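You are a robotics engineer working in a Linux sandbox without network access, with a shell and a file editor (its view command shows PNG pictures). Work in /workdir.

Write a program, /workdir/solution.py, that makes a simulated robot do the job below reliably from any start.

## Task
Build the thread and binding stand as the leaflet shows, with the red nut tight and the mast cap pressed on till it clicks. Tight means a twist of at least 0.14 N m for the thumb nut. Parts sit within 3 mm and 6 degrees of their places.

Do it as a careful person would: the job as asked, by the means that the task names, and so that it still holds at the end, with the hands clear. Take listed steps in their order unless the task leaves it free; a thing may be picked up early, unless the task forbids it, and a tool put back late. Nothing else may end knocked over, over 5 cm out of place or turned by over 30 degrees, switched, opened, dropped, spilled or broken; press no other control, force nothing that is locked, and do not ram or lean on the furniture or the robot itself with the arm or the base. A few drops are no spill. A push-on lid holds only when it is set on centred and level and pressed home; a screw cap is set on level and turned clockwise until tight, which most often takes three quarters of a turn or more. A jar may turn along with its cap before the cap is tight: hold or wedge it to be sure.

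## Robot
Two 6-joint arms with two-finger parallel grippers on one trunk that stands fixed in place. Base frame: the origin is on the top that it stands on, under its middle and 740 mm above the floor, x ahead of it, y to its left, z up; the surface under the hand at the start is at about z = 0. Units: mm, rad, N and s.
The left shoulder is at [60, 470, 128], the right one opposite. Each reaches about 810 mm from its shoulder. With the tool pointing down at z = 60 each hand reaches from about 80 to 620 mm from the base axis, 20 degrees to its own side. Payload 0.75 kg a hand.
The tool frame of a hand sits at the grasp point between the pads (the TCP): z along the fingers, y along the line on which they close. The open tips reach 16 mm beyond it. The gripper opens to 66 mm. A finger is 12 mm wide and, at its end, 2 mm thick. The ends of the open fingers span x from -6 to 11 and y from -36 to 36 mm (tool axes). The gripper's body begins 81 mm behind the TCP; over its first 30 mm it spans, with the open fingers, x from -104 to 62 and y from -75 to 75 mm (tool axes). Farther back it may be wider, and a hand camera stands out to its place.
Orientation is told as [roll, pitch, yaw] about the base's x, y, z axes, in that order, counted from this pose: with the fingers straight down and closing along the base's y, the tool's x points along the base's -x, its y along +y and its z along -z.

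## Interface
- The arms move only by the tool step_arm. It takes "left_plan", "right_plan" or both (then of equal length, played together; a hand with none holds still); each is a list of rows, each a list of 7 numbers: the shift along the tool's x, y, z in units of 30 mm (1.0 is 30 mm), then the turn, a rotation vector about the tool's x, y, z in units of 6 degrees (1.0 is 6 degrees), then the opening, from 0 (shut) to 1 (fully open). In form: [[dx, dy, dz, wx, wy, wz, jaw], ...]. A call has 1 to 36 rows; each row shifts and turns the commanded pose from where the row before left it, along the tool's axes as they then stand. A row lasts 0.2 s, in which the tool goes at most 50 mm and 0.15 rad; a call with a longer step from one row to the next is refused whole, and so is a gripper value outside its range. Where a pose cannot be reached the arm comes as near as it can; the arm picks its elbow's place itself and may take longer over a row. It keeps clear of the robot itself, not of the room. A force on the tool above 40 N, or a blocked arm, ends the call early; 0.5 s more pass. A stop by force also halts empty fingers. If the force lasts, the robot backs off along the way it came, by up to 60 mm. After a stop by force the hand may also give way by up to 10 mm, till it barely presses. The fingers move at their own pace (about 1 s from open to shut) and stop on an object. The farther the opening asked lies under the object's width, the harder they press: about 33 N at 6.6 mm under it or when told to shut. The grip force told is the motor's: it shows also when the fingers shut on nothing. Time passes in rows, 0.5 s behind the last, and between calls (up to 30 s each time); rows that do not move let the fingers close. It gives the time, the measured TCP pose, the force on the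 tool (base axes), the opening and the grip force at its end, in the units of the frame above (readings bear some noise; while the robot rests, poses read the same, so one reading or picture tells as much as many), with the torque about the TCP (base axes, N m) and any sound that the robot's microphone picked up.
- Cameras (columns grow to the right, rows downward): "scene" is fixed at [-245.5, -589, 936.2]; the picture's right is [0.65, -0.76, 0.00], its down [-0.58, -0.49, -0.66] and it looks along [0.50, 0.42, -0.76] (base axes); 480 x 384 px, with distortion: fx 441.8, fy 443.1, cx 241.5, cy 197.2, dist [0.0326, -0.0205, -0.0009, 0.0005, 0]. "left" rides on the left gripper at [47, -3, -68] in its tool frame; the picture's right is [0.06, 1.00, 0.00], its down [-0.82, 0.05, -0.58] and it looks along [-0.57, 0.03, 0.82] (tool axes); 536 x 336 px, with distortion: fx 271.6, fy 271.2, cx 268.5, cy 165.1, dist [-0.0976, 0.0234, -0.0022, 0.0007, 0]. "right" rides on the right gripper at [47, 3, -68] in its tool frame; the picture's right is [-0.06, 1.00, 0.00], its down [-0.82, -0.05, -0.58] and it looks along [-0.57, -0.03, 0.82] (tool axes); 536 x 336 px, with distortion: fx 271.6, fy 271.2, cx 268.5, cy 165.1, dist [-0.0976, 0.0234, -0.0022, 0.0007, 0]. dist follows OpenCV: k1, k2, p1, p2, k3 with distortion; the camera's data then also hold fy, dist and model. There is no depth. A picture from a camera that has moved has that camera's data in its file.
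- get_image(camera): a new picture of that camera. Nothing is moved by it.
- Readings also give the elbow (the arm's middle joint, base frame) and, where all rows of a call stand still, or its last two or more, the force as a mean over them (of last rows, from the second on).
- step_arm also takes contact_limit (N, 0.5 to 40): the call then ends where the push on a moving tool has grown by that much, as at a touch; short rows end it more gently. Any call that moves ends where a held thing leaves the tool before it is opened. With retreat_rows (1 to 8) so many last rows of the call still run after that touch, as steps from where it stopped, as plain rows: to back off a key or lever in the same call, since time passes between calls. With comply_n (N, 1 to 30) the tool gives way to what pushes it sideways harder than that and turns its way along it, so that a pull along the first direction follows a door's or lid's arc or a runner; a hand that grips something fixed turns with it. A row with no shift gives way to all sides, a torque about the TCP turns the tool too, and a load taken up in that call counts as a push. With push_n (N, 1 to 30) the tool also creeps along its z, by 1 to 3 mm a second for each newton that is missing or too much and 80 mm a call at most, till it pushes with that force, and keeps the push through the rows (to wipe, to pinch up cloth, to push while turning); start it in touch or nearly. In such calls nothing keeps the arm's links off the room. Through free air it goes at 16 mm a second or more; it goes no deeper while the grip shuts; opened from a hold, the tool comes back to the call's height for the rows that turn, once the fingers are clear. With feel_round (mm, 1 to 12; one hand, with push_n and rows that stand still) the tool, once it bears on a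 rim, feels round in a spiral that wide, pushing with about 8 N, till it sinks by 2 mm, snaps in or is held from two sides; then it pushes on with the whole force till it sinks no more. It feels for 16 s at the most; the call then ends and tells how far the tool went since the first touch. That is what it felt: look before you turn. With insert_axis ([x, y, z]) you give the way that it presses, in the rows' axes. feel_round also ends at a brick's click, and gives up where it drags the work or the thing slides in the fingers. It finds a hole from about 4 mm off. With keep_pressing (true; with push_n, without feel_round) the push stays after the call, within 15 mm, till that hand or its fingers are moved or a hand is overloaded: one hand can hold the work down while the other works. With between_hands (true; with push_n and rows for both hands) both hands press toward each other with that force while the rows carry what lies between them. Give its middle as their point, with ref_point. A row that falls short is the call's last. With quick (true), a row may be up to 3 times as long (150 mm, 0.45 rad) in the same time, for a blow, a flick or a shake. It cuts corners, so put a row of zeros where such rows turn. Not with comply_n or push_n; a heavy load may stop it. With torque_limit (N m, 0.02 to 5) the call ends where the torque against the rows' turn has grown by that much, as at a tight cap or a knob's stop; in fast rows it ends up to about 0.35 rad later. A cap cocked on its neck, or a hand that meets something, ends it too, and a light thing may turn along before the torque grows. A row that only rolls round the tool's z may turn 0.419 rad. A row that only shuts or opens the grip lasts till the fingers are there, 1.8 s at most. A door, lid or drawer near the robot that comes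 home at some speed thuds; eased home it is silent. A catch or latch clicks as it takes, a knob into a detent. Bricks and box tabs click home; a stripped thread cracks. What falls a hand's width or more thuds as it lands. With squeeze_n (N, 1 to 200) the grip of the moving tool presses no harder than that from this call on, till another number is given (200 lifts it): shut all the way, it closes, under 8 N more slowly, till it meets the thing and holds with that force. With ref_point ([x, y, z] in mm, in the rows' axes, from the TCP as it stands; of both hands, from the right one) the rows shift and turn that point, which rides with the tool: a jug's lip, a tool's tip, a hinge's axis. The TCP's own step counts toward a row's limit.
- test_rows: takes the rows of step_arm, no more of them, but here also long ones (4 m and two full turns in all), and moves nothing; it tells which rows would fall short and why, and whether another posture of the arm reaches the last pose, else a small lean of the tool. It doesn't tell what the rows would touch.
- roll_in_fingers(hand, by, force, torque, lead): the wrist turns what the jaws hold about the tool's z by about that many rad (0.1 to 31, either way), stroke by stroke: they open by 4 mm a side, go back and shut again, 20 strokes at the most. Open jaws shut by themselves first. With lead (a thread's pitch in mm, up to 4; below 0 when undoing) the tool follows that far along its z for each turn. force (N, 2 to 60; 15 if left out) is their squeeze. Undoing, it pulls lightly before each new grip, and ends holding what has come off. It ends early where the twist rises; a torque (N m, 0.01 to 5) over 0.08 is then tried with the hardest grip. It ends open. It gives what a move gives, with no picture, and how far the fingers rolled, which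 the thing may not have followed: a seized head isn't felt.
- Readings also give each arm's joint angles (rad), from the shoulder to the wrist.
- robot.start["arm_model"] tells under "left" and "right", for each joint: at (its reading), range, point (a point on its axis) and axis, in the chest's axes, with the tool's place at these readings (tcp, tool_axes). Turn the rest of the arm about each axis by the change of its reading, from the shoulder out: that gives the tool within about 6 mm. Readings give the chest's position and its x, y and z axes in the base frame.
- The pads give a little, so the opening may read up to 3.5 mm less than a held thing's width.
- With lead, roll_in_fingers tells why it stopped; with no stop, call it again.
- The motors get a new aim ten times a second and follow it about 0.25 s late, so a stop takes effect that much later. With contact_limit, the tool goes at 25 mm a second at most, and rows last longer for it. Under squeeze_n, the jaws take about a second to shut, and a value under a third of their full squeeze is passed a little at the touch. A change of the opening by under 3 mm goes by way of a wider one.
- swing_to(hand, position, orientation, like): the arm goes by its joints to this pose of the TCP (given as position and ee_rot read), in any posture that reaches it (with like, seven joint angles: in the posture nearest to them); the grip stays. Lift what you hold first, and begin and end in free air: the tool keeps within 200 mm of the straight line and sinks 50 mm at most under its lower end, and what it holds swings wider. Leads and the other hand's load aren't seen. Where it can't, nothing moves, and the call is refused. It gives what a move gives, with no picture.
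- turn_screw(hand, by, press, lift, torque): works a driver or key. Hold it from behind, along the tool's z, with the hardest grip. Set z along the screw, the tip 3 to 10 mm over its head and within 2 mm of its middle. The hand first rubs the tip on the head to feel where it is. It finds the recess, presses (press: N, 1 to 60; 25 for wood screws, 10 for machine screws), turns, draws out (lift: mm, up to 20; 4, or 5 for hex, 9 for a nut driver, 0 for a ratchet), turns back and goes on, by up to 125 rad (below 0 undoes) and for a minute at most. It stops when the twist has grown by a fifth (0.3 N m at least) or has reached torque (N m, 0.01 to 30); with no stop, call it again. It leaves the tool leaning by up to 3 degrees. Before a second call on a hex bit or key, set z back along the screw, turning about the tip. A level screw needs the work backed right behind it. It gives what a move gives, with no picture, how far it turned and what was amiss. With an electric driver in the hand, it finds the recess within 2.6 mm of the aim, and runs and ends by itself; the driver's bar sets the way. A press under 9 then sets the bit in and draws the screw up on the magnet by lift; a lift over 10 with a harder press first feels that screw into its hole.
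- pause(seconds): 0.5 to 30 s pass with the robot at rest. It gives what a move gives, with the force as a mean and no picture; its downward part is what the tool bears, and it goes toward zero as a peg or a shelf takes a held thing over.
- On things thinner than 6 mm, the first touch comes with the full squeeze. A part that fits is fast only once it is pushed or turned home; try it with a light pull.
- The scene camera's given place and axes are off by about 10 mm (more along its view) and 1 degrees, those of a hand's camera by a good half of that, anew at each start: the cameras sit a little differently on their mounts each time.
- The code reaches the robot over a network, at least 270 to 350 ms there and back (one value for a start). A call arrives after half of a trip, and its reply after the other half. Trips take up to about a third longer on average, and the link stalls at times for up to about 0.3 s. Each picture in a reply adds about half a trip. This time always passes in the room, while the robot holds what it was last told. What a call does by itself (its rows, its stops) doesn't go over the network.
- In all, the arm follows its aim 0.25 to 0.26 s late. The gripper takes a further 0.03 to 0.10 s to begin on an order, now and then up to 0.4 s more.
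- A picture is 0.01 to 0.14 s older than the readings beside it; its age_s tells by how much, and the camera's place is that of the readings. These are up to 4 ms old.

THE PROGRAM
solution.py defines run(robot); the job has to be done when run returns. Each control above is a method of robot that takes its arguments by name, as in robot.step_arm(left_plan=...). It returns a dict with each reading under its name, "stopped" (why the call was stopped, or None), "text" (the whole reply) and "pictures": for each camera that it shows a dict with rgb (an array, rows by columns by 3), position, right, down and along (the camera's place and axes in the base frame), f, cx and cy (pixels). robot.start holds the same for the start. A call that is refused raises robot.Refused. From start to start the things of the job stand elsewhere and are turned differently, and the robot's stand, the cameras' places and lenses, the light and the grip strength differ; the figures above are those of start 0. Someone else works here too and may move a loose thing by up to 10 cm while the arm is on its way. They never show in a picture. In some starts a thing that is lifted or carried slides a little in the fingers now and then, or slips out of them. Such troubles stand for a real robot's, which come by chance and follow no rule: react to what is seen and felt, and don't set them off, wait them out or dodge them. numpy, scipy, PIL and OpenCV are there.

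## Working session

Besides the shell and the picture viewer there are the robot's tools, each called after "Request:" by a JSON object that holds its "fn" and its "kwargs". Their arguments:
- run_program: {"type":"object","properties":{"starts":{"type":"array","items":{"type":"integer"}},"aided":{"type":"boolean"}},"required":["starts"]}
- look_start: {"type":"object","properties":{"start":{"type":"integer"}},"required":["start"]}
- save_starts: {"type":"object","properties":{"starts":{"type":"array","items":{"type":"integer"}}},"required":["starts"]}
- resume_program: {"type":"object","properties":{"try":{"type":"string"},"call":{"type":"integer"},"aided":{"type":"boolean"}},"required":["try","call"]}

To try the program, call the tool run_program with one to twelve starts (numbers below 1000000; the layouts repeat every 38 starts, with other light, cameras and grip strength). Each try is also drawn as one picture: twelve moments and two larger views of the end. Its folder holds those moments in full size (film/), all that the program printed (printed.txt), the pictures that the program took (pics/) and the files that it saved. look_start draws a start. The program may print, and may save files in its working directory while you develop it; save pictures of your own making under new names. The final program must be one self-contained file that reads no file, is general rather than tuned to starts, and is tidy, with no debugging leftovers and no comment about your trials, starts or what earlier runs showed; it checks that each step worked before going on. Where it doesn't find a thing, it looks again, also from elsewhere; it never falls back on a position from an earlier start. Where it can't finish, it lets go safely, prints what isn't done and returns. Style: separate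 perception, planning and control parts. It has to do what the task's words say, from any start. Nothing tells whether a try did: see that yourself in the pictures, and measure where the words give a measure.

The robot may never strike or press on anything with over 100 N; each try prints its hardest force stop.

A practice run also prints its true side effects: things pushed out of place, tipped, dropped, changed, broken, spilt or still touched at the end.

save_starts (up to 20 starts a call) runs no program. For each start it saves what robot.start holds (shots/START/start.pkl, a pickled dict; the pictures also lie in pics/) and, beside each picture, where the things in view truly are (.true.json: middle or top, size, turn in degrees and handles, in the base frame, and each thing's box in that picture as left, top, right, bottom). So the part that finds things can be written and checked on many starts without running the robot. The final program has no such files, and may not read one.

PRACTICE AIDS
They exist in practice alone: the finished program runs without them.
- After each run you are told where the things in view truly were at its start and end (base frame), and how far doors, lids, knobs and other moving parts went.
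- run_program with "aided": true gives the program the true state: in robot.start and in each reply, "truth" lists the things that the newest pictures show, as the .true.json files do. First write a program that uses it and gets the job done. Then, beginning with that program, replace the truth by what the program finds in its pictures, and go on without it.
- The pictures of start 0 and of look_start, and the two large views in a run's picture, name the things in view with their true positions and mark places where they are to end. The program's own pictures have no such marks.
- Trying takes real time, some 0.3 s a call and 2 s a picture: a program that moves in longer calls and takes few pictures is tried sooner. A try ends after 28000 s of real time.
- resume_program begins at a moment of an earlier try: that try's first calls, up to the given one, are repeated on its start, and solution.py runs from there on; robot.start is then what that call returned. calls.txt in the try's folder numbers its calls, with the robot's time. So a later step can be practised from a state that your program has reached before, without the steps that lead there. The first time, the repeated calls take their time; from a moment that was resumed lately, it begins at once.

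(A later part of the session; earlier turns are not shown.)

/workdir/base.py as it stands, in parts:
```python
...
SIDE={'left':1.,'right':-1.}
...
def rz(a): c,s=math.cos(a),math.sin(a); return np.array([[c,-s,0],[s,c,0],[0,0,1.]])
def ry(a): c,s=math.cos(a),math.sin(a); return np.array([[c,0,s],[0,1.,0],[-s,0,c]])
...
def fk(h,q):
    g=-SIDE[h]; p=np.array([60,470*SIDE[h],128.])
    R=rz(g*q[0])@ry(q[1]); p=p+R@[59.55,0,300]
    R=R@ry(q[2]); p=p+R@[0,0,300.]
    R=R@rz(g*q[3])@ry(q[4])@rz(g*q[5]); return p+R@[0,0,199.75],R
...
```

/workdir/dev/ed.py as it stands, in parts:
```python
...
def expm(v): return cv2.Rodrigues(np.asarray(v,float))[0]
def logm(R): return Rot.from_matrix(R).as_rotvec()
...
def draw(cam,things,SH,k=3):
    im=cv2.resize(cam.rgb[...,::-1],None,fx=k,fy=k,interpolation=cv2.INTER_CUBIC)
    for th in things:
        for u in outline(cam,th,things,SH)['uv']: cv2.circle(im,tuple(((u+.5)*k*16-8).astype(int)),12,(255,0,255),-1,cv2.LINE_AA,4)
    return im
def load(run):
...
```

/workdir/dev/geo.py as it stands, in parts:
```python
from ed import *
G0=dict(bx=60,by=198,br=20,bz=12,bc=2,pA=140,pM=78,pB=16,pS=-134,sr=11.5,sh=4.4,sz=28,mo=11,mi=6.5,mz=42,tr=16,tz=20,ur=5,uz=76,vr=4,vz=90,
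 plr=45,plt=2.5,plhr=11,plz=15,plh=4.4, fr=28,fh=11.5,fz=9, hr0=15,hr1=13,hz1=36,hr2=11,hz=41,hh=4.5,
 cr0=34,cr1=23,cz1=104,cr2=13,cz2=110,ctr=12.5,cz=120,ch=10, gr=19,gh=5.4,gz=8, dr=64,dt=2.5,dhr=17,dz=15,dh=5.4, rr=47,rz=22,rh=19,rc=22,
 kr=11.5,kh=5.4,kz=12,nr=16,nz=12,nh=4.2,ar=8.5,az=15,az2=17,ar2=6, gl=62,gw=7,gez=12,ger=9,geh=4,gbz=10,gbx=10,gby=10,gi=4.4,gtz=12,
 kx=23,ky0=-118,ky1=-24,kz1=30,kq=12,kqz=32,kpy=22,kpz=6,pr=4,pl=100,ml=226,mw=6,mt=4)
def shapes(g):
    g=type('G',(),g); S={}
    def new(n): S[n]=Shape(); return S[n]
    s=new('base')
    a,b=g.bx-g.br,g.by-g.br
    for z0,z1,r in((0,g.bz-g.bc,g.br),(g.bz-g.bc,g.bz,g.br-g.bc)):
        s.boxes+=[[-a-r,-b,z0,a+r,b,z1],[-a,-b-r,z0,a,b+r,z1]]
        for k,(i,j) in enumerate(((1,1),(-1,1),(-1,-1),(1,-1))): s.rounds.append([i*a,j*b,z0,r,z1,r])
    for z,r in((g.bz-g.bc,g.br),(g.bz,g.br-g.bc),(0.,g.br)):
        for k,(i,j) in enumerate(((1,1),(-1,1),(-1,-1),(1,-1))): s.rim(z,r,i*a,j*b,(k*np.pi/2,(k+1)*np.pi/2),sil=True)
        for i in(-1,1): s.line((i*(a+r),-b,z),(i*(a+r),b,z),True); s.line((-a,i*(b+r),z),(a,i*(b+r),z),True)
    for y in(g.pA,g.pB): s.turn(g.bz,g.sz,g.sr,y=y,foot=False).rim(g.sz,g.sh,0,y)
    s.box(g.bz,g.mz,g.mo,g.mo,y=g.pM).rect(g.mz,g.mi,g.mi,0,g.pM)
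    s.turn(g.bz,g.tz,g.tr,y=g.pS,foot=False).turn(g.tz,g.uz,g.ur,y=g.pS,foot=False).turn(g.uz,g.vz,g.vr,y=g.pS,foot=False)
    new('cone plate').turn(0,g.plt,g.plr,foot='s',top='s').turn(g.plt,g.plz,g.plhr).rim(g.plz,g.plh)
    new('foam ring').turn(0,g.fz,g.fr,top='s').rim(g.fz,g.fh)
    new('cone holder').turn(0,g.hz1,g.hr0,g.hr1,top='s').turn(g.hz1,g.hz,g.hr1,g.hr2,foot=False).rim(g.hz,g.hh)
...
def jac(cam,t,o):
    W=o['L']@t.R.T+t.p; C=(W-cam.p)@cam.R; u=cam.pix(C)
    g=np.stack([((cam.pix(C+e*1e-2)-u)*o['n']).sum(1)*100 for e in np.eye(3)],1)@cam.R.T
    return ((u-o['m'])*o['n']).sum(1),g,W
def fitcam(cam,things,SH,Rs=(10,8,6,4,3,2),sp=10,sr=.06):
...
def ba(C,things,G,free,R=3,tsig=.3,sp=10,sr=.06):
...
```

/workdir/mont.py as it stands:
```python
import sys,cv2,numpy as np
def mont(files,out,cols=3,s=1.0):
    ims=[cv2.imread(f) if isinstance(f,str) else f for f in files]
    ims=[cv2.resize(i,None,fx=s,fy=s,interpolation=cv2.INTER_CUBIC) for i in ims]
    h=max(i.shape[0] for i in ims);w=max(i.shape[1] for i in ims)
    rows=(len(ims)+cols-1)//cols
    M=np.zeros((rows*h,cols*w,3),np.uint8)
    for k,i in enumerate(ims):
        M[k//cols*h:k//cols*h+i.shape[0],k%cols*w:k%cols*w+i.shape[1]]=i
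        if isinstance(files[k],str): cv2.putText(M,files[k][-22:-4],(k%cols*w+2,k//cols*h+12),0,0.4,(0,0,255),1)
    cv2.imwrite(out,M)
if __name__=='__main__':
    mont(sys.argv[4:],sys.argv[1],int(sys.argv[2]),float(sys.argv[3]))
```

View /workdir/v/a.png

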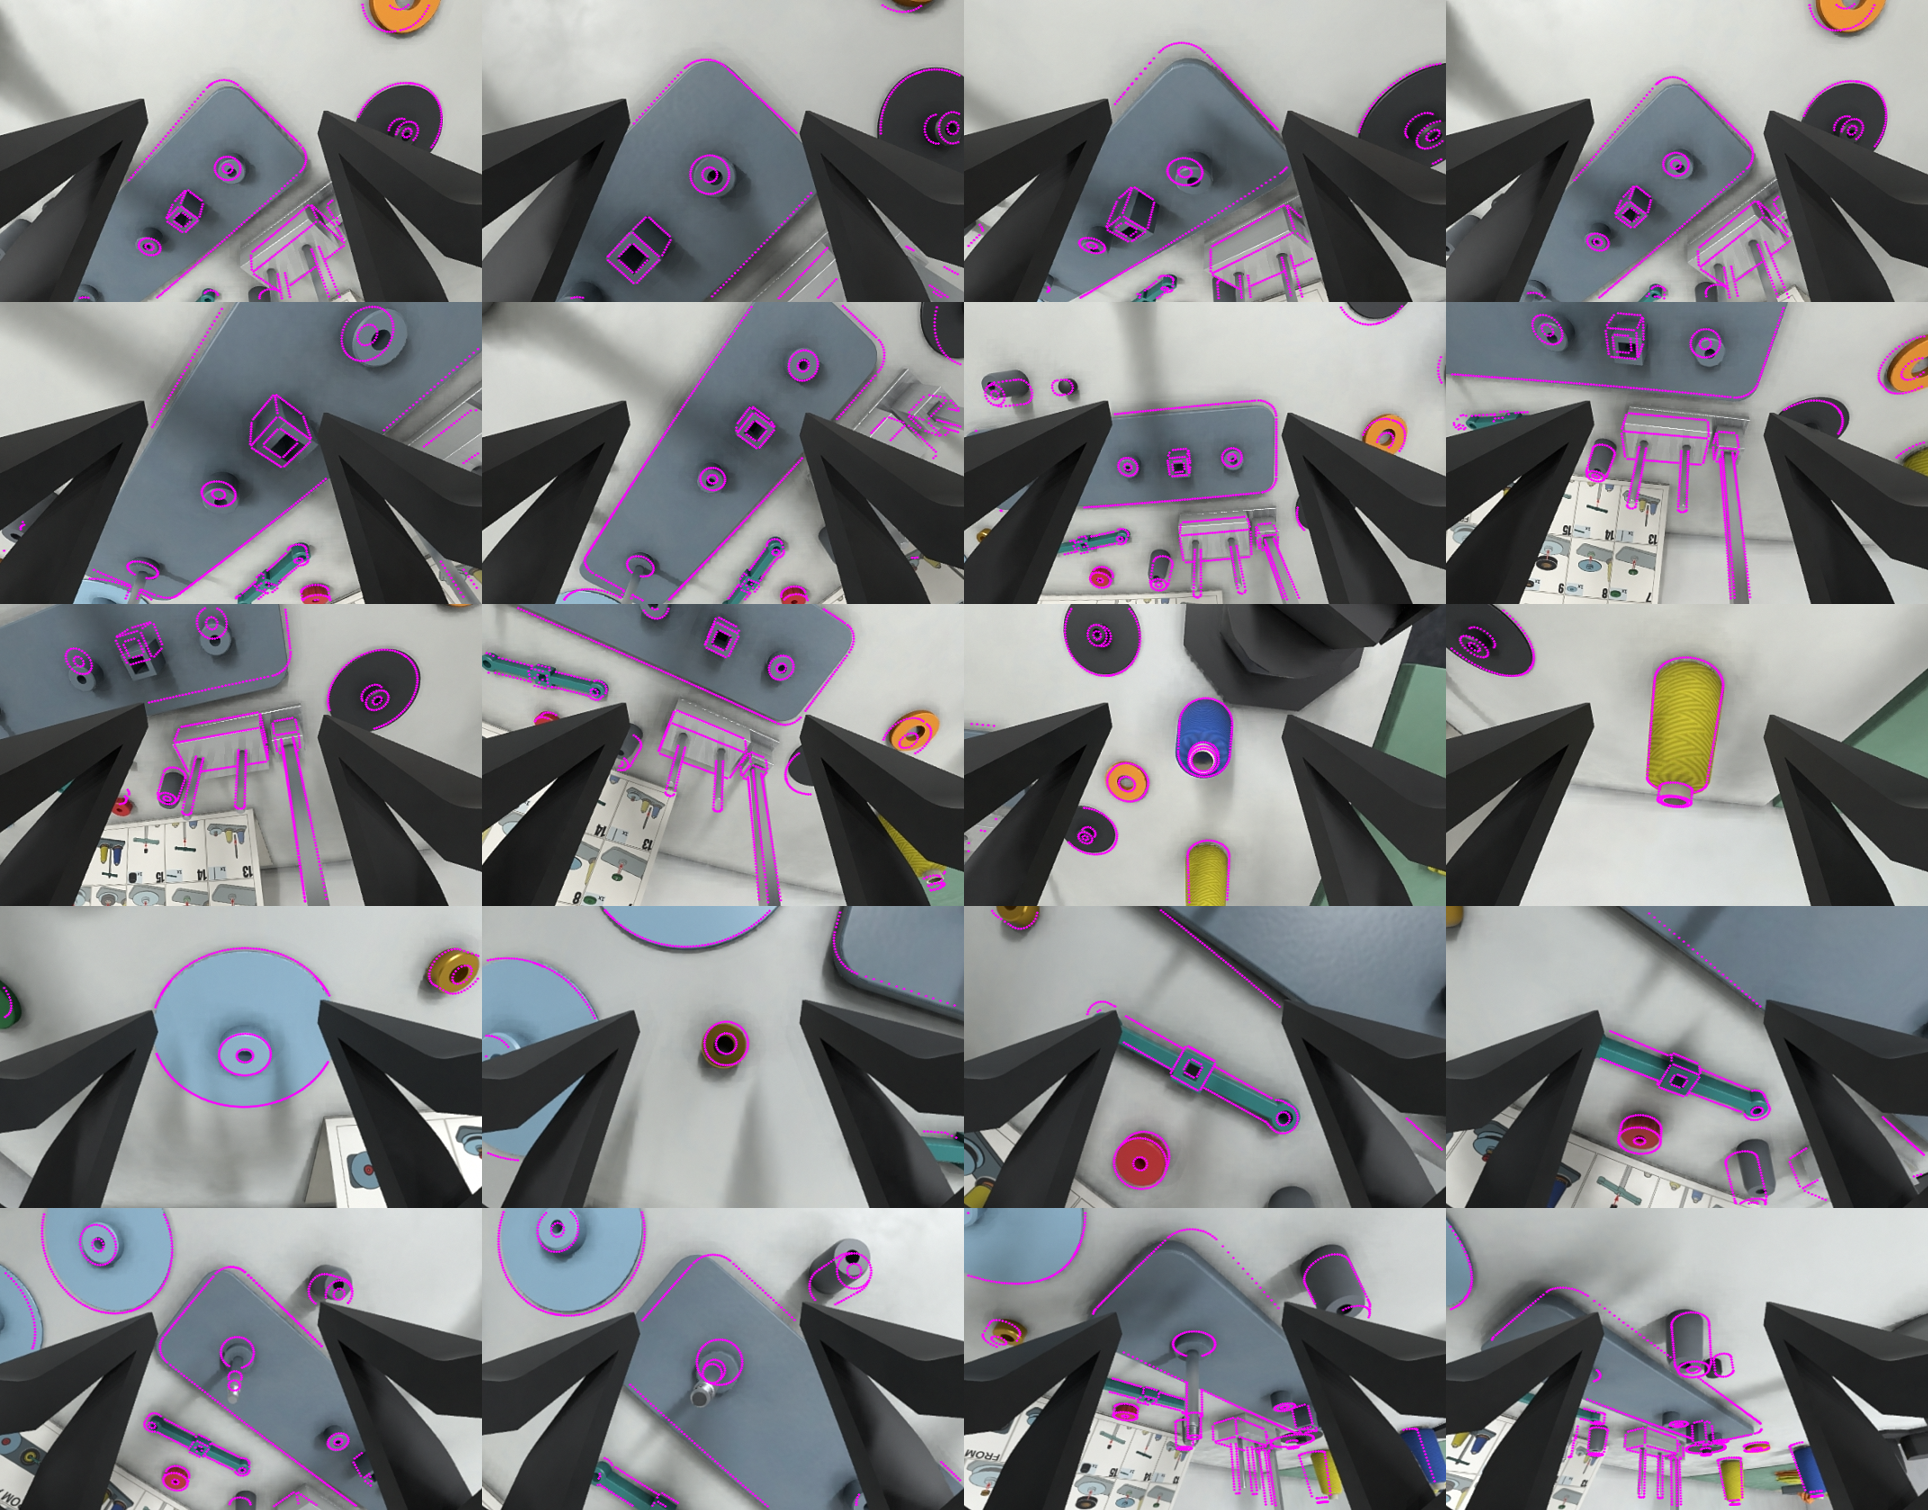

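```bash
cd /workdir && cat > t.py <<'E'
import sys; sys.path.insert(0,'dev')
from geo import *
from mont import mont
C,T=pickle.load(open('dev/ba0.pkl','rb'))
G=dict(G0); G.update(bz=10,bx=60,vz=94,uz=80); SH=shapes(G)
for c in C: fitcam(c,T,SH,(12,10,8,6))
big='bx by pA pM pB pS sz mz uz vz plr fr dr rr cr0 cr1 gl kx ky0 ky1 kz1 kqz'.split()
for R in(10,8,8,6,6): print(ba(C,T,G,big,R))
fix='plz fz hz cz gz dz rz kz pl pr mw'.split()
for R in(5,4,4,3,3,2.5,2,2): print(ba(C,T,G,[k for k in G if k not in fix],R))
print({k:round(float(v),1) for k,v in G.items()})
for t in T: print(t.kind,t.p,np.degrees(logm(t.R)))
pickle.dump((C,T,G),open('dev/ba1.pkl','wb'))
for i,c in enumerate(C): print(i,c.hand[0],round(c.res,2),c.p-c.p0,np.degrees(logm(c.R@c.R0.T)))
SH=shapes(G)
mont([draw(C[i],T,SH,1) for i in(7,8,9,10,14,15,16,17,18,19,20,24,33,40,44,45,50,51,54,60)],'v/a.png',4,.9)
E
time python3 t.py
```

```text
1.009153817309385
0.8624531328583042
0.8280558585991146
0.7184535935447055
0.6909356638746199
0.625703096389557
0.49513742513361153
0.4573629237559368
0.41360850631739177
0.3942186199119669
0.3674831390363644
0.34176632761672376
0.3306657150361484
{'bx': 58.2, 'by': 198.0, 'br': 19.9, 'bz': 13.0, 'bc': 1.7, 'pA': 143.7, 'pM': 81.2, 'pB': 19.1, 'pS': -126.4, 'sr': 11.9, 'sh': 4.0, 'sz': 30.8, 'mo': 11.0, 'mi': 6.4, 'mz': 41.4, 'tr': 15.4, 'tz': 20.5, 'ur': 4.9, 'uz': 79.1, 'vr': 3.7, 'vz': 91.9, 'plr': 45.8, 'plt': 2.2, 'plhr': 10.7, 'plz': 15.0, 'plh': 4.2, 'fr': 28.6, 'fh': 11.7, 'fz': 9.0, 'hr0': 15.7, 'hr1': 13.0, 'hz1': 35.4, 'hr2': 11.0, 'hz': 41.0, 'hh': 4.3, 'cr0': 34.9, 'cr1': 24.6, 'cz1': 101.5, 'cr2': 18.7, 'cz2': 107.9, 'ctr': 11.2, 'cz': 120.0, 'ch': 8.9, 'gr': 19.7, 'gh': 5.3, 'gz': 8.0, 'dr': 64.0, 'dt': 3.9, 'dhr': 17.3, 'dz': 15.0, 'dh': 5.2, 'rr': 47.6, 'rz':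 22.0, 'rh': 19.9, 'rc': 22.6, 'kr': 11.6, 'kh': 5.3, 'kz': 12.0, 'nr': 15.6, 'nz': 11.7, 'nh': 3.8, 'ar': 8.6, 'az': 11.7, 'az2': 14.8, 'ar2': 7.0, 'gl': 63.4, 'gw': 6.1, 'gez': 10.4, 'ger': 8.7, 'geh': 4.2, 'gbz': 8.7, 'gbx': 10.2, 'gby': 10.1, 'gi': 4.6, 'gtz': 10.1, 'kx': 27.3, 'ky0': -115.4, 'ky1': -22.7, 'kz1': 28.7, 'kq': 14.0, 'kqz': 35.9, 'kpy': 22.0, 'kpz': 5.1, 'pr': 4.0, 'pl': 100.0, 'ml': 226.0, 'mw': 6.0, 'mt': 4.0}
spool pin [405.24  89.86   6.  ] [ -4.04   3.7  -93.72]
cone plate [ 97.12 271.17  -0.  ] [ 0.    0.   58.85]
foam ring [284.39 300.18   0.  ] [ -0.     0.   -40.31]
cone holder [455.29 -18.26   0.  ] [-0.    0.    4.69]
blue thread cone [193.13 402.07   0.  ] [  -0.     0.  -122.5]
spool pin [405.13  41.82   6.  ] [ -1.27   2.59 -93.4 ]
cone plate [383.31 231.86  -0.  ] [  0.     0.   110.66]
foam ring [ 141.9  -346.33   -0.  ] [ 0.    0.   -8.18]
cone holder [ 179.82 -155.38   -0.  ] [ 0.    0.   97.97]
yellow thread cone [412.08 426.14   0.  ] [   0.      0.   -132.78]
felt brake ring [ 395.82 -586.75    0.  ] [ 0.    0.   39.37]
reel disc [ 290.2  -338.41   -0.  ] [ 0.    0.   83.74]
reel disc [ 446.77 -413.97    0.  ] [  0.    -0.   -33.96]
small binding roll [ 283.35 -488.65   -0.  ] [ 0.    0.   98.85]
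brass collar [ 399.18 -286.15   -0.  ] [  0.     0.   155.74]
square mast [405.33 137.56   6.  ] [ -0.5    0.51 -90.32]
base [287.38 -47.02   0.02] [-0.    0.   -0.42]
nut [ 479.49 -118.48    0.01] [  -0.      0.   -111.15]
cap [189.61 -89.38   0.  ] [  0.    0.  -34.4]
guide arm [ 413.57 -128.05   -0.01] [ -0.     0.   100.26]
rack [406.06 135.98   0.02] [-0.   -0.   -0.61]
0 l 0.28 [ 0.18 -3.69 -3.95] [0.52 0.16 4.53]
1 l 0.27 [-0.25  0.53 -3.26] [-1.43  0.11  3.01]
2 l 0.29 [ 0.03  0.09 -3.14] [-0.68  0.13  3.05]
3 l 0.12 [-1.45 -1.05 -5.57] [-1.05  0.43  2.86]
4 l 0.11 [-0.73  0.21 -5.97] [-0.79 -0.21  2.94]
5 l 0.2 [-0.31 -2.04 -4.19] [-0.91  1.27  2.94]
6 l 0.12 [-1.37 -1.1  -5.3 ] [-1.05  0.46  2.87]
7 l 0.34 [-0.14 -0.32 -4.83] [-0.86  0.25  2.34]
8 l 0.28 [-0.39  3.   -4.54] [-0.77 -0.07  2.14]
9 l 0.41 [-0.7  -0.23 -4.87] [-1.23  0.49  2.54]
10 l 0.35 [-0.12 -0.09 -4.66] [-0.89  0.26  2.34]
11 l 0.54 [ 0.77 -1.27 -3.41] [-1.52  1.13  2.36]
12 l 0.35 [ 1.58 -0.57 -4.1 ] [-0.86  0.62  2.19]
13 l 0.41 [ 1.2  -0.98 -4.  ] [-0.7   0.95  2.24]
14 l 0.28 [ 0.08 -1.04 -4.43] [-1.17  1.29  2.68]
15 l 0.4 [ 1.15 -1.02 -3.78] [-0.71  0.95  2.25]
16 l 0.42 [ 1.11  2.17 -1.78] [-0.86  0.99  2.23]
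17 l 0.27 [-1.25  1.   -6.61] [-1.53  0.02  1.98]
18 l 0.37 [ 7.15  1.2  -1.55] [-1.63  1.93  2.36]
19 l 0.35 [-1.69  0.72 -3.49] [-1.3   0.19  1.98]
20 l 0.15 [-0.87  1.02 -3.45] [-0.98 -0.42  2.54]
21 l 0.16 [-1.69  1.42 -4.41] [-0.15 -0.67  2.73]
22 l 0.14 [-1.24  1.97 -4.57] [-0.3  -0.62  2.52]
23 l 0.13 [ 1.48  2.49 -3.83] [-1.35 -0.62  2.45]
24 l 0.56 [ 2.03 -6.81  6.  ] [-2.03  2.    4.88]
25 l 0.15 [ 1.07  2.24 -3.67] [-1.32 -0.68  2.5 ]
26 l 0.14 [-0.59  3.25 -4.24] [-0.25 -0.77  2.31]
27 r 0.21 [0.68 0.66 1.65] [-1.28 -0.54 -0.67]
28 r 0.11 [ 0.58  4.15 -1.07] [-2.56 -0.39 -0.54]
29 r 0.2 [-3.16  2.95  3.51] [-1.71 -1.32 -0.95]
30 r 0.19 [0.26 1.01 1.64] [-1.45 -0.68 -0.71]
31 r 0.36 [1.16 5.24 1.41] [-1.13 -1.12 -1.31]
32 r 0.31 [ 0.04  4.64 -0.58] [-1.52 -1.33 -1.15]
33 r 0.32 [-2.54  4.51  2.57] [-0.44 -1.91 -1.02]
34 r 0.34 [1.09 5.   1.59] [-1.12 -1.1  -1.3 ]
35 r 0.17 [-0.78  3.26  0.86] [-1.49 -1.51 -1.22]
36 r 0.12 [ 0.41  4.8  -0.58] [-2.24 -0.94 -0.84]
37 r 0.18 [-1.9   2.94  1.98] [-1.19 -1.62 -1.01]
38 r 0.17 [-1.11  3.34  0.79] [-1.4  -1.59 -1.1 ]
39 r 0.27 [-0.35  7.22  1.88] [-0.47 -1.26 -1.17]
40 r 0.35 [-4.29  4.86  0.25] [ 0.07 -2.98 -1.43]
41 r 0.19 [-0.76  4.29  3.66] [ 1.09 -0.63 -0.81]
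42 r 0.27 [-0.11  7.    1.78] [-0.47 -1.17 -1.19]
43 r 0.64 [-3.71  4.   -0.55] [ 0.7  -1.04 -1.6 ]
44 r 0.56 [-0.09  3.92  1.37] [0.86 1.2  0.46]
45 r 0.59 [-1.59 -1.68  3.97] [2.09 0.67 1.29]
46 r 0.68 [-3.81  4.   -0.64] [ 0.76 -1.12 -1.63]
47 r 0.94 [13.44 10.19  9.08] [-1.65  3.97  2.97]
48 r 0.61 [1.41 1.08 5.68] [1.66 2.71 1.82]
49 r 0.87 [13.3  10.67  8.1 ] [-1.68  3.89  2.53]
50 r 0.5 [ 0.14 10.95  1.95] [-0.12 -0.52 -0.85]
51 r 0.64 [ 2.1  10.62 -0.75] [-0.57  0.19 -0.62]
52 r 0.51 [-2.04  6.76  3.5 ] [ 1.13 -0.1  -0.66]
53 r 0.47 [ 0.04 10.64  1.99] [-0.06 -0.52 -0.83]
54 r 0.58 [-6.04  6.18  3.98] [ 1.6  -0.08 -0.48]
55 r 0.51 [ 0.23 10.37  2.38] [ 0.04 -0.43 -0.8 ]
56 r 0.43 [-3.83  9.71  2.75] [ 0.6  -0.68 -0.75]
57 r 0.38 [-5.9   6.78 -1.59] [ 1.55 -1.29 -1.51]
58 r 0.35 [-5.    7.94  4.91] [ 0.89 -0.18 -0.57]
59 r 0.45 [-3.51  9.73  3.52] [ 0.53 -0.6  -0.76]
60 r 0.39 [-7.52  6.09  6.44] [ 1.86  0.9  -0.33]
61 r 0.46 [-4.36 10.11  2.94] [ 0.5  -0.83 -0.82]
62 r 0.25 [-5.   15.46 -2.09] [-0.43 -0.07 -2.31]
63 r 0.49 [-3.14  8.21  0.72] [ 1.38 -0.29 -2.69]
64 r 0.67 [-0.59  5.3   2.47] [ 3.18  2.93 -1.17]
65 r 0.23 [-6.17 15.31  0.18] [-0.21  0.02 -2.26]
66 r 0.26 [-5.64  6.54  0.84] [ 0.87 -1.86 -1.04]
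67 r 0.2 [-6.75  5.85 -0.89] [ 1.04 -2.34 -0.36]
68 r 0.27 [-5.86  6.13  0.84] [ 1.11 -1.71 -0.74]
69 r 0.18 [-6.19  6.23 -0.42] [ 0.85 -2.19 -0.69]
real	1m42.528s
user	1m41.301s
sys	0m1.359s
```

View /workdir/v/a.png

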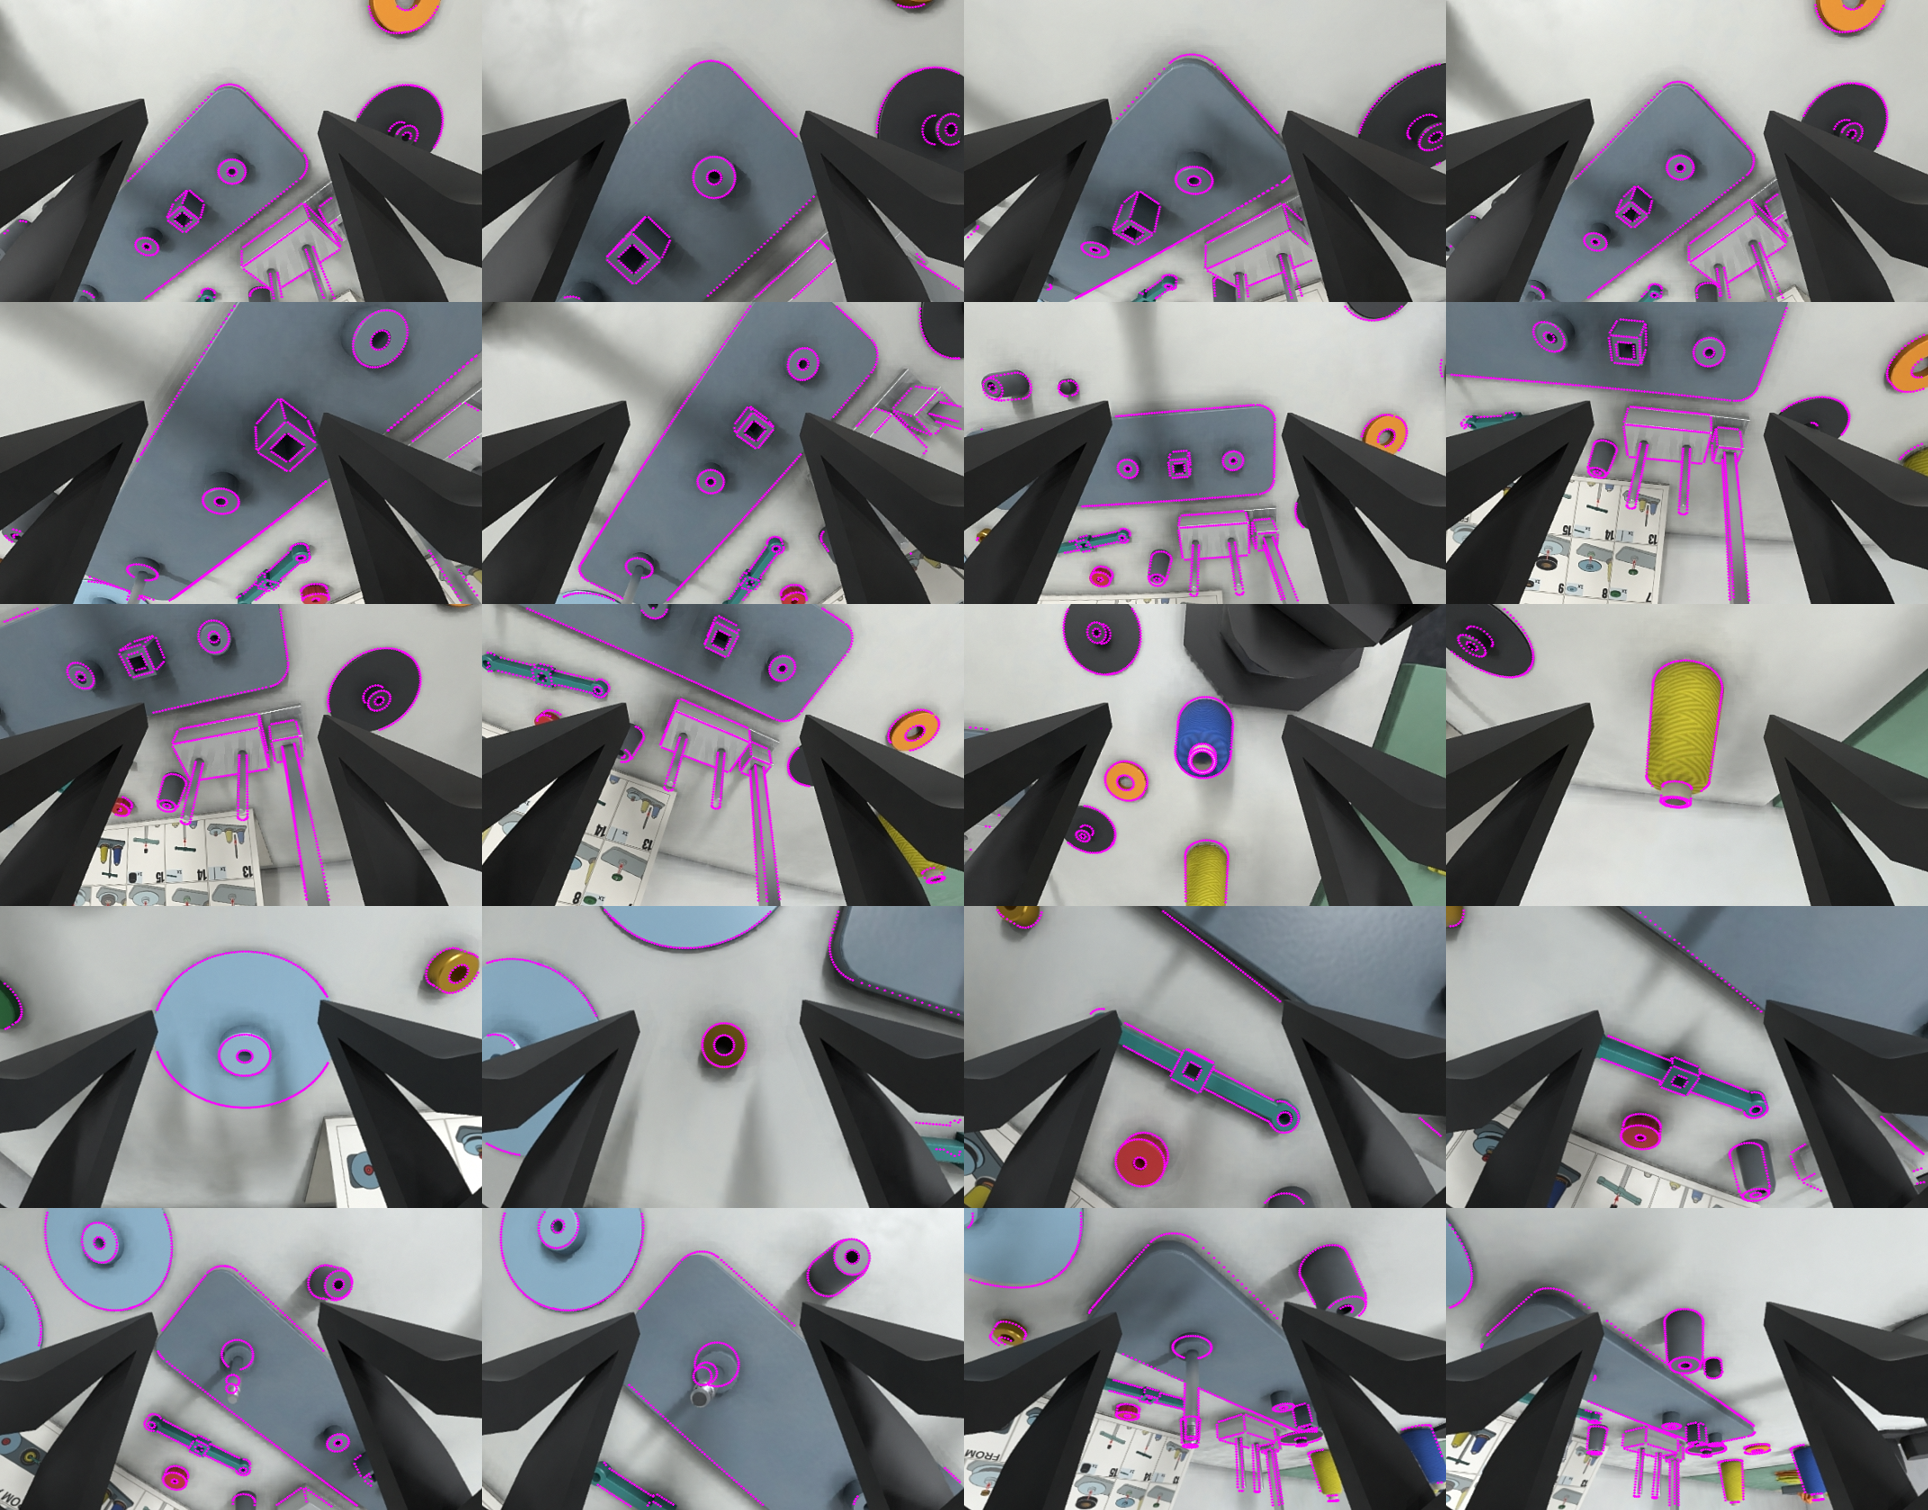

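```bash
cd /workdir && cat > dev/kin.py <<'E'
from geo import *
from scipy.optimize import least_squares
CAMP={'left':np.array([47,-3.,-68.7]),'right':np.array([47,3.,-68.3])}
def frames(h,q):
    g=-SIDE[h]; p=np.array([60,470*SIDE[h],128.]);A=[];P=[]
    R=np.eye(3);A.append(g*R[:,2]);P.append(p);R=rz(g*q[0]);A.append(R[:,1]);P.append(p);R=R@ry(q[1]);p=p+R@[59.55,0,300]
    A.append(R[:,1]);P.append(p);R=R@ry(q[2]);p=p+R@[0,0,300.];A.append(g*R[:,2]);P.append(p);R=R@rz(g*q[3]);A.append(R[:,1]);P.append(p)
    R=R@ry(q[4]);A.append(g*R[:,2]);P.append(p);R=R@rz(g*q[5]);return np.array(A),np.array(P),p+R@[0,0,199.75],R
def grav(h,q):
    A,P,t,R=frames(h,q); ms=[(.8,(P[1]+P[2]*2.5)/3.5,1),(.32,P[2]*.65+P[3]*.35,2),(.41,P[2]*.17+P[3]*.83,3),(.12,P[3]+R[:,2]*45,4),(.65,P[3]+R@[-12,0,85],5)]
    return np.array([sum(A[j]@np.cross(c-P[j],[0,0,-9.81e-3*m]) for m,c,k in ms if k>=j) for j in range(6)])
def prep(C):
    for h in('left','right'):
        L=[c for c in C if c.hand==h]
        if not L: continue
        mp=np.mean([c.tR.T@(c.p0-c.tp) for c in L],0);mR=Rot.from_matrix([c.tR.T@c.R0 for c in L]).mean().as_matrix()
        for c in L:
            c.mp=mp;c.mR=mR;c.g=grav(h,c.q)
            qs=[np.delete(r[h+'_joint angles'],2) for r in c.hist]; s=np.zeros(6)
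            for a,b in zip(qs[:-1],qs[1:]): s=np.clip(s+(b-a)/.005,-1,1)
            c.sg=s
def pred(c,x):
    q=c.q+x[:6]+x[12:18]*c.g+x[18:24]*c.sg
    p,R=fk(c.hand,q); return p+R@(c.mp+x[6:9])+x[24:27],R@expm(x[9:12])@c.mR
def err(c,x):
    p,R=pred(c,x); return np.r_[c.p-p,logm(c.R@R.T)]
def kfit(L,sig,sp=.7,sr=.003):
    Ws=[np.linalg.cholesky(np.linalg.inv(np.linalg.inv(c.H/8+np.diag([1e-4]*3+[1]*3))+np.diag([sp**2]*3+[sr**2]*3))).T for c in L]
    f=lambda x:np.concatenate([W@err(c,x*sig) for c,W in zip(L,Ws)]+[x])
    r=least_squares(f,np.zeros(len(sig)),loss='soft_l1',f_scale=1.5,max_nfev=15); sd=np.sqrt(np.diag(np.linalg.inv(r.jac.T@r.jac)))
    return r.x*sig,sd*sig,r.cost
SIG=np.r_[[.04]*6,[4]*3,[.01]*3,[.01]*6,[.005]*6,[1e-3]*3]
def show(x,sd):
    for n,a,b,k in(('off',0,6,57.3),('mp',6,9,1),('mr',9,12,57.3),('flex',12,18,57.3),('lash',18,24,57.3),('base',24,27,1)): print(' ',n,x[a:b]*k,'+-',sd[a:b]*k)
E
python3 - <<'E'
s=open('/workdir/dev/geo.py').read()
s=s.replace("(0,g.bz-g.bc,g.br),(g.bz","(g.bf,g.bz-g.bc,g.br),(g.bz").replace("(0.,g.br))","(g.bf,g.br))").replace("G0=dict(","G0=dict(bf=2.5,")
open('/workdir/dev/geo.py','w').write(s)
E
cat > t.py <<'E'
import sys; sys.path.insert(0,'dev')
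from kin import *
from mont import mont
C,T,G=pickle.load(open('dev/ba1.pkl','rb')); prep(C); G['bf']=3; G['bz']=14
good=[i for i in range(70) if i not in(0,18,24) and (i<43 or i>65)]
fix='plz fz hz cz gz dz rz kz pl pr mw'.split()
pos=[(c.p0.copy(),c.R0.copy()) for c in C]
for rnd in range(3):
  for h in('left','right'):
    L=[C[i] for i in good if C[i].hand==h]
    x,sd,cost=kfit(L,SIG); print(h,cost,len(L)); show(x,sd)
    for c in C:
        if c.hand==h: c.p0,c.R0=pred(c,x); c.p,c.R=c.p0.copy(),c.R0.copy()
  for R in((8,8,6,6,5,4,3,3),(6,5,4,3,3,2),(3,3,2,2,2))[rnd]: r=ba(C,T,G,[k for k in G if k not in fix],R,sp=.7*R/3,sr=.002*R/3)
  print(r); good=range(1,70)
print({k:round(float(v),1) for k,v in G.items()})
for t in T[-6:]: print(t.kind,t.p,np.degrees(logm(t.R)))
print(np.round([c.res for c in C],2))
pickle.dump((C,T,G),open('dev/ba2.pkl','wb'))
SH=shapes(G)
mont([draw(C[i],T,SH,2)[100:560,250:830] for i in(8,9,11,14,17,45,51,52,54)],'v/a.png',3,1)
E
time python3 t.py
```

```text
left 48.13501843723543 24
  off [ 0.08 -0.43  0.57  0.9  -0.33  2.23] +- [0.07 0.18 0.45 0.09 0.18 0.58]
  mp [-1.49  4.38  3.78] +- [0.47 0.61 0.67]
  mr [ 0.6  -0.42 -0.18] +- [0.11 0.13 0.58]
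  flex [-0.    0.06 -0.11 -0.22  0.27  0.  ] +- [0.57 0.02 0.14 0.52 0.34 0.57]
  lash [ 0.06  0.05  0.1   0.05  0.11 -0.03] +- [0.04 0.04 0.04 0.05 0.05 0.06]
  base [-0.  0. -0.] +- [0. 0. 0.]
right 74.54928460534482 20
  off [-0.27 -0.87  0.24 -0.81 -2.89  1.25] +- [0.15 0.35 0.56 0.21 0.49 0.58]
  mp [ 4.    7.08 -5.12] +- [1.04 1.02 1.54]
  mr [0.17 1.24 0.  ] +- [0.22 0.37 0.56]
  flex [-0.    0.1   0.13  0.04  0.34  0.01] +- [0.57 0.04 0.17 0.57 0.51 0.57]
  lash [0.01 0.11 0.06 0.   0.04 0.02] +- [0.06 0.08 0.06 0.06 0.06 0.08]
  base [-0. -0. -0.] +- [0. 0. 0.]
0.32854057102481554
left 27.959298761789434 26
  off [-0.04 -0.14  0.7   0.91 -0.44  2.27] +- [0.07 0.17 0.41 0.08 0.17 0.58]
  mp [-1.06  4.37  3.65] +- [0.44 0.61 0.65]
  mr [ 0.59 -0.51 -0.18] +- [0.1  0.11 0.58]
  flex [-0.    0.02 -0.18 -0.17  0.09  0.  ] +- [0.57 0.02 0.12 0.48 0.32 0.57]
  lash [0.02 0.04 0.1  0.03 0.11 0.02] +- [0.03 0.04 0.03 0.04 0.04 0.05]
  base [-0.  0. -0.] +- [0. 0. 0.]
right 125.71617422325671 43
  off [-0.22 -1.12  1.19 -0.95 -3.83  1.23] +- [0.1  0.24 0.43 0.13 0.32 0.57]
  mp [ 3.61  7.6  -6.99] +- [0.77 0.8  0.84]
  mr [-0.04  1.74 -0.  ] +- [0.14 0.28 0.56]
  flex [ 0.    0.11 -0.02 -0.02 -0.2   0.01] +- [0.57 0.02 0.13 0.56 0.34 0.57]
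  lash [0.03 0.09 0.06 0.01 0.01 0.04] +- [0.03 0.05 0.05 0.04 0.05 0.05]
  base [-0.  0.  0.] +- [0. 0. 0.]
0.26627547293717124
left 22.87833120622469 26
  off [-0.07 -0.08  0.56  0.89 -0.49  2.3 ] +- [0.06 0.16 0.4  0.08 0.16 0.58]
  mp [-0.99  4.27  3.65] +- [0.41 0.59 0.6 ]
  mr [ 0.59 -0.51 -0.18] +- [0.09 0.11 0.58]
  flex [ 0.    0.01 -0.14 -0.21  0.09  0.  ] +- [0.57 0.02 0.12 0.48 0.31 0.57]
  lash [0.01 0.04 0.1  0.04 0.11 0.03] +- [0.03 0.03 0.03 0.04 0.04 0.05]
  base [-0.  0. -0.] +- [0. 0. 0.]
right 95.71008525155747 43
  off [ 0.01 -1.22  0.94 -1.05 -3.53  1.41] +- [0.09 0.22 0.4  0.12 0.29 0.57]
  mp [ 2.57  6.98 -5.86] +- [0.73 0.75 0.76]
  mr [-0.18  1.58  0.01] +- [0.13 0.26 0.56]
  flex [ 0.    0.1   0.04  0.03 -0.18  0.01] +- [0.57 0.02 0.13 0.56 0.33 0.57]
  lash [ 0.02  0.08  0.06 -0.01  0.02  0.05] +- [0.03 0.05 0.05 0.03 0.05 0.05]
  base [-0.  0.  0.] +- [0. 0. 0.]
0.2776395231455181
{'bx': 57.5, 'by': 197.8, 'br': 20.3, 'bz': 13.7, 'bc': 0.1, 'pA': 144.9, 'pM': 82.8, 'pB': 20.6, 'pS': -122.6, 'sr': 11.8, 'sh': 4.0, 'sz': 31.8, 'mo': 10.9, 'mi': 6.4, 'mz': 42.7, 'tr': 14.7, 'tz': 23.3, 'ur': 4.5, 'uz': 84.1, 'vr': 0.1, 'vz': 90.1, 'plr': 45.9, 'plt': 2.3, 'plhr': 10.7, 'plz': 15.0, 'plh': 4.3, 'fr': 28.5, 'fh': 11.6, 'fz': 9.0, 'hr0': 15.3, 'hr1': 13.0, 'hz1': 34.9, 'hr2': 11.0, 'hz': 41.0, 'hh': 4.2, 'cr0': 34.9, 'cr1': 24.9, 'cz1': 98.5, 'cr2': 24.2, 'cz2': 103.6, 'ctr': 8.8, 'cz': 120.0, 'ch': 8.9, 'gr': 19.7, 'gh': 5.3, 'gz': 8.0, 'dr': 64.0, 'dt': 4.3, 'dhr': 17.7, 'dz': 15.0, 'dh': 4.8, 'rr': 47.4, 'rz': 22.0, 'rh': 22.3, 'rc': 22.3, 'kr': 11.6, 'kh': 5.2, 'kz': 12.0, 'nr': 15.7, 'nz': 14.2, 'nh': 4.0, 'ar': 8.6, 'az': 12.3, 'az2': 14.4, 'ar2': 7.6, 'gl': 62.0, 'gw': 4.8, 'gez': 11.5, 'ger': 8.6, 'geh': 4.2, 'gbz': 11.1, 'gbx': 9.7, 'gby':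 9.9, 'gi': 4.4, 'gtz': 11.2, 'kx': 28.1, 'ky0': -115.9, 'ky1': -24.0, 'kz1': 31.0, 'kq': 14.7, 'kqz': 37.8, 'kpy': 22.0, 'kpz': 6.6, 'pr': 4.0, 'pl': 100.0, 'ml': 226.1, 'mw': 6.0, 'mt': 4.0, 'bf': 3.4}
square mast [405.53 137.08   6.  ] [ -0.14   0.17 -89.65]
base [290.35 -48.72   0.02] [0.   0.   0.09]
nut [ 484.3  -119.91    0.04] [   0.     -0.   -161.39]
cap [191.64 -91.89   0.  ] [  0.     0.   -40.58]
guide arm [ 418.14 -127.16   -0.04] [ -0.     0.   100.07]
rack [406.01 136.95   0.08] [-0.   -0.   -0.41]
[0.27 0.2  0.21 0.21 0.18 0.16 0.16 0.21 0.19 0.19 0.21 0.26 0.22 0.3  0.29 0.32 0.19 0.18 0.19 0.17 0.14 0.13 0.12 0.18 0.22 0.19 0.13 0.22 0.13 0.28 0.2  1.06 0.86 0.92 0.47 1.12 0.99 0.58 0.3
 0.43 0.45 0.52 0.6  0.26 0.34 0.29 0.28 0.34 0.38 0.36 0.22 0.27 0.23 0.36 0.23 0.27 0.26 0.46 0.43 0.41 0.66 0.23 0.39 0.89 0.51 0.18 0.4  0.31 0.37 0.32]
real	1m40.476s
user	1m39.611s
sys	0m0.872s
```

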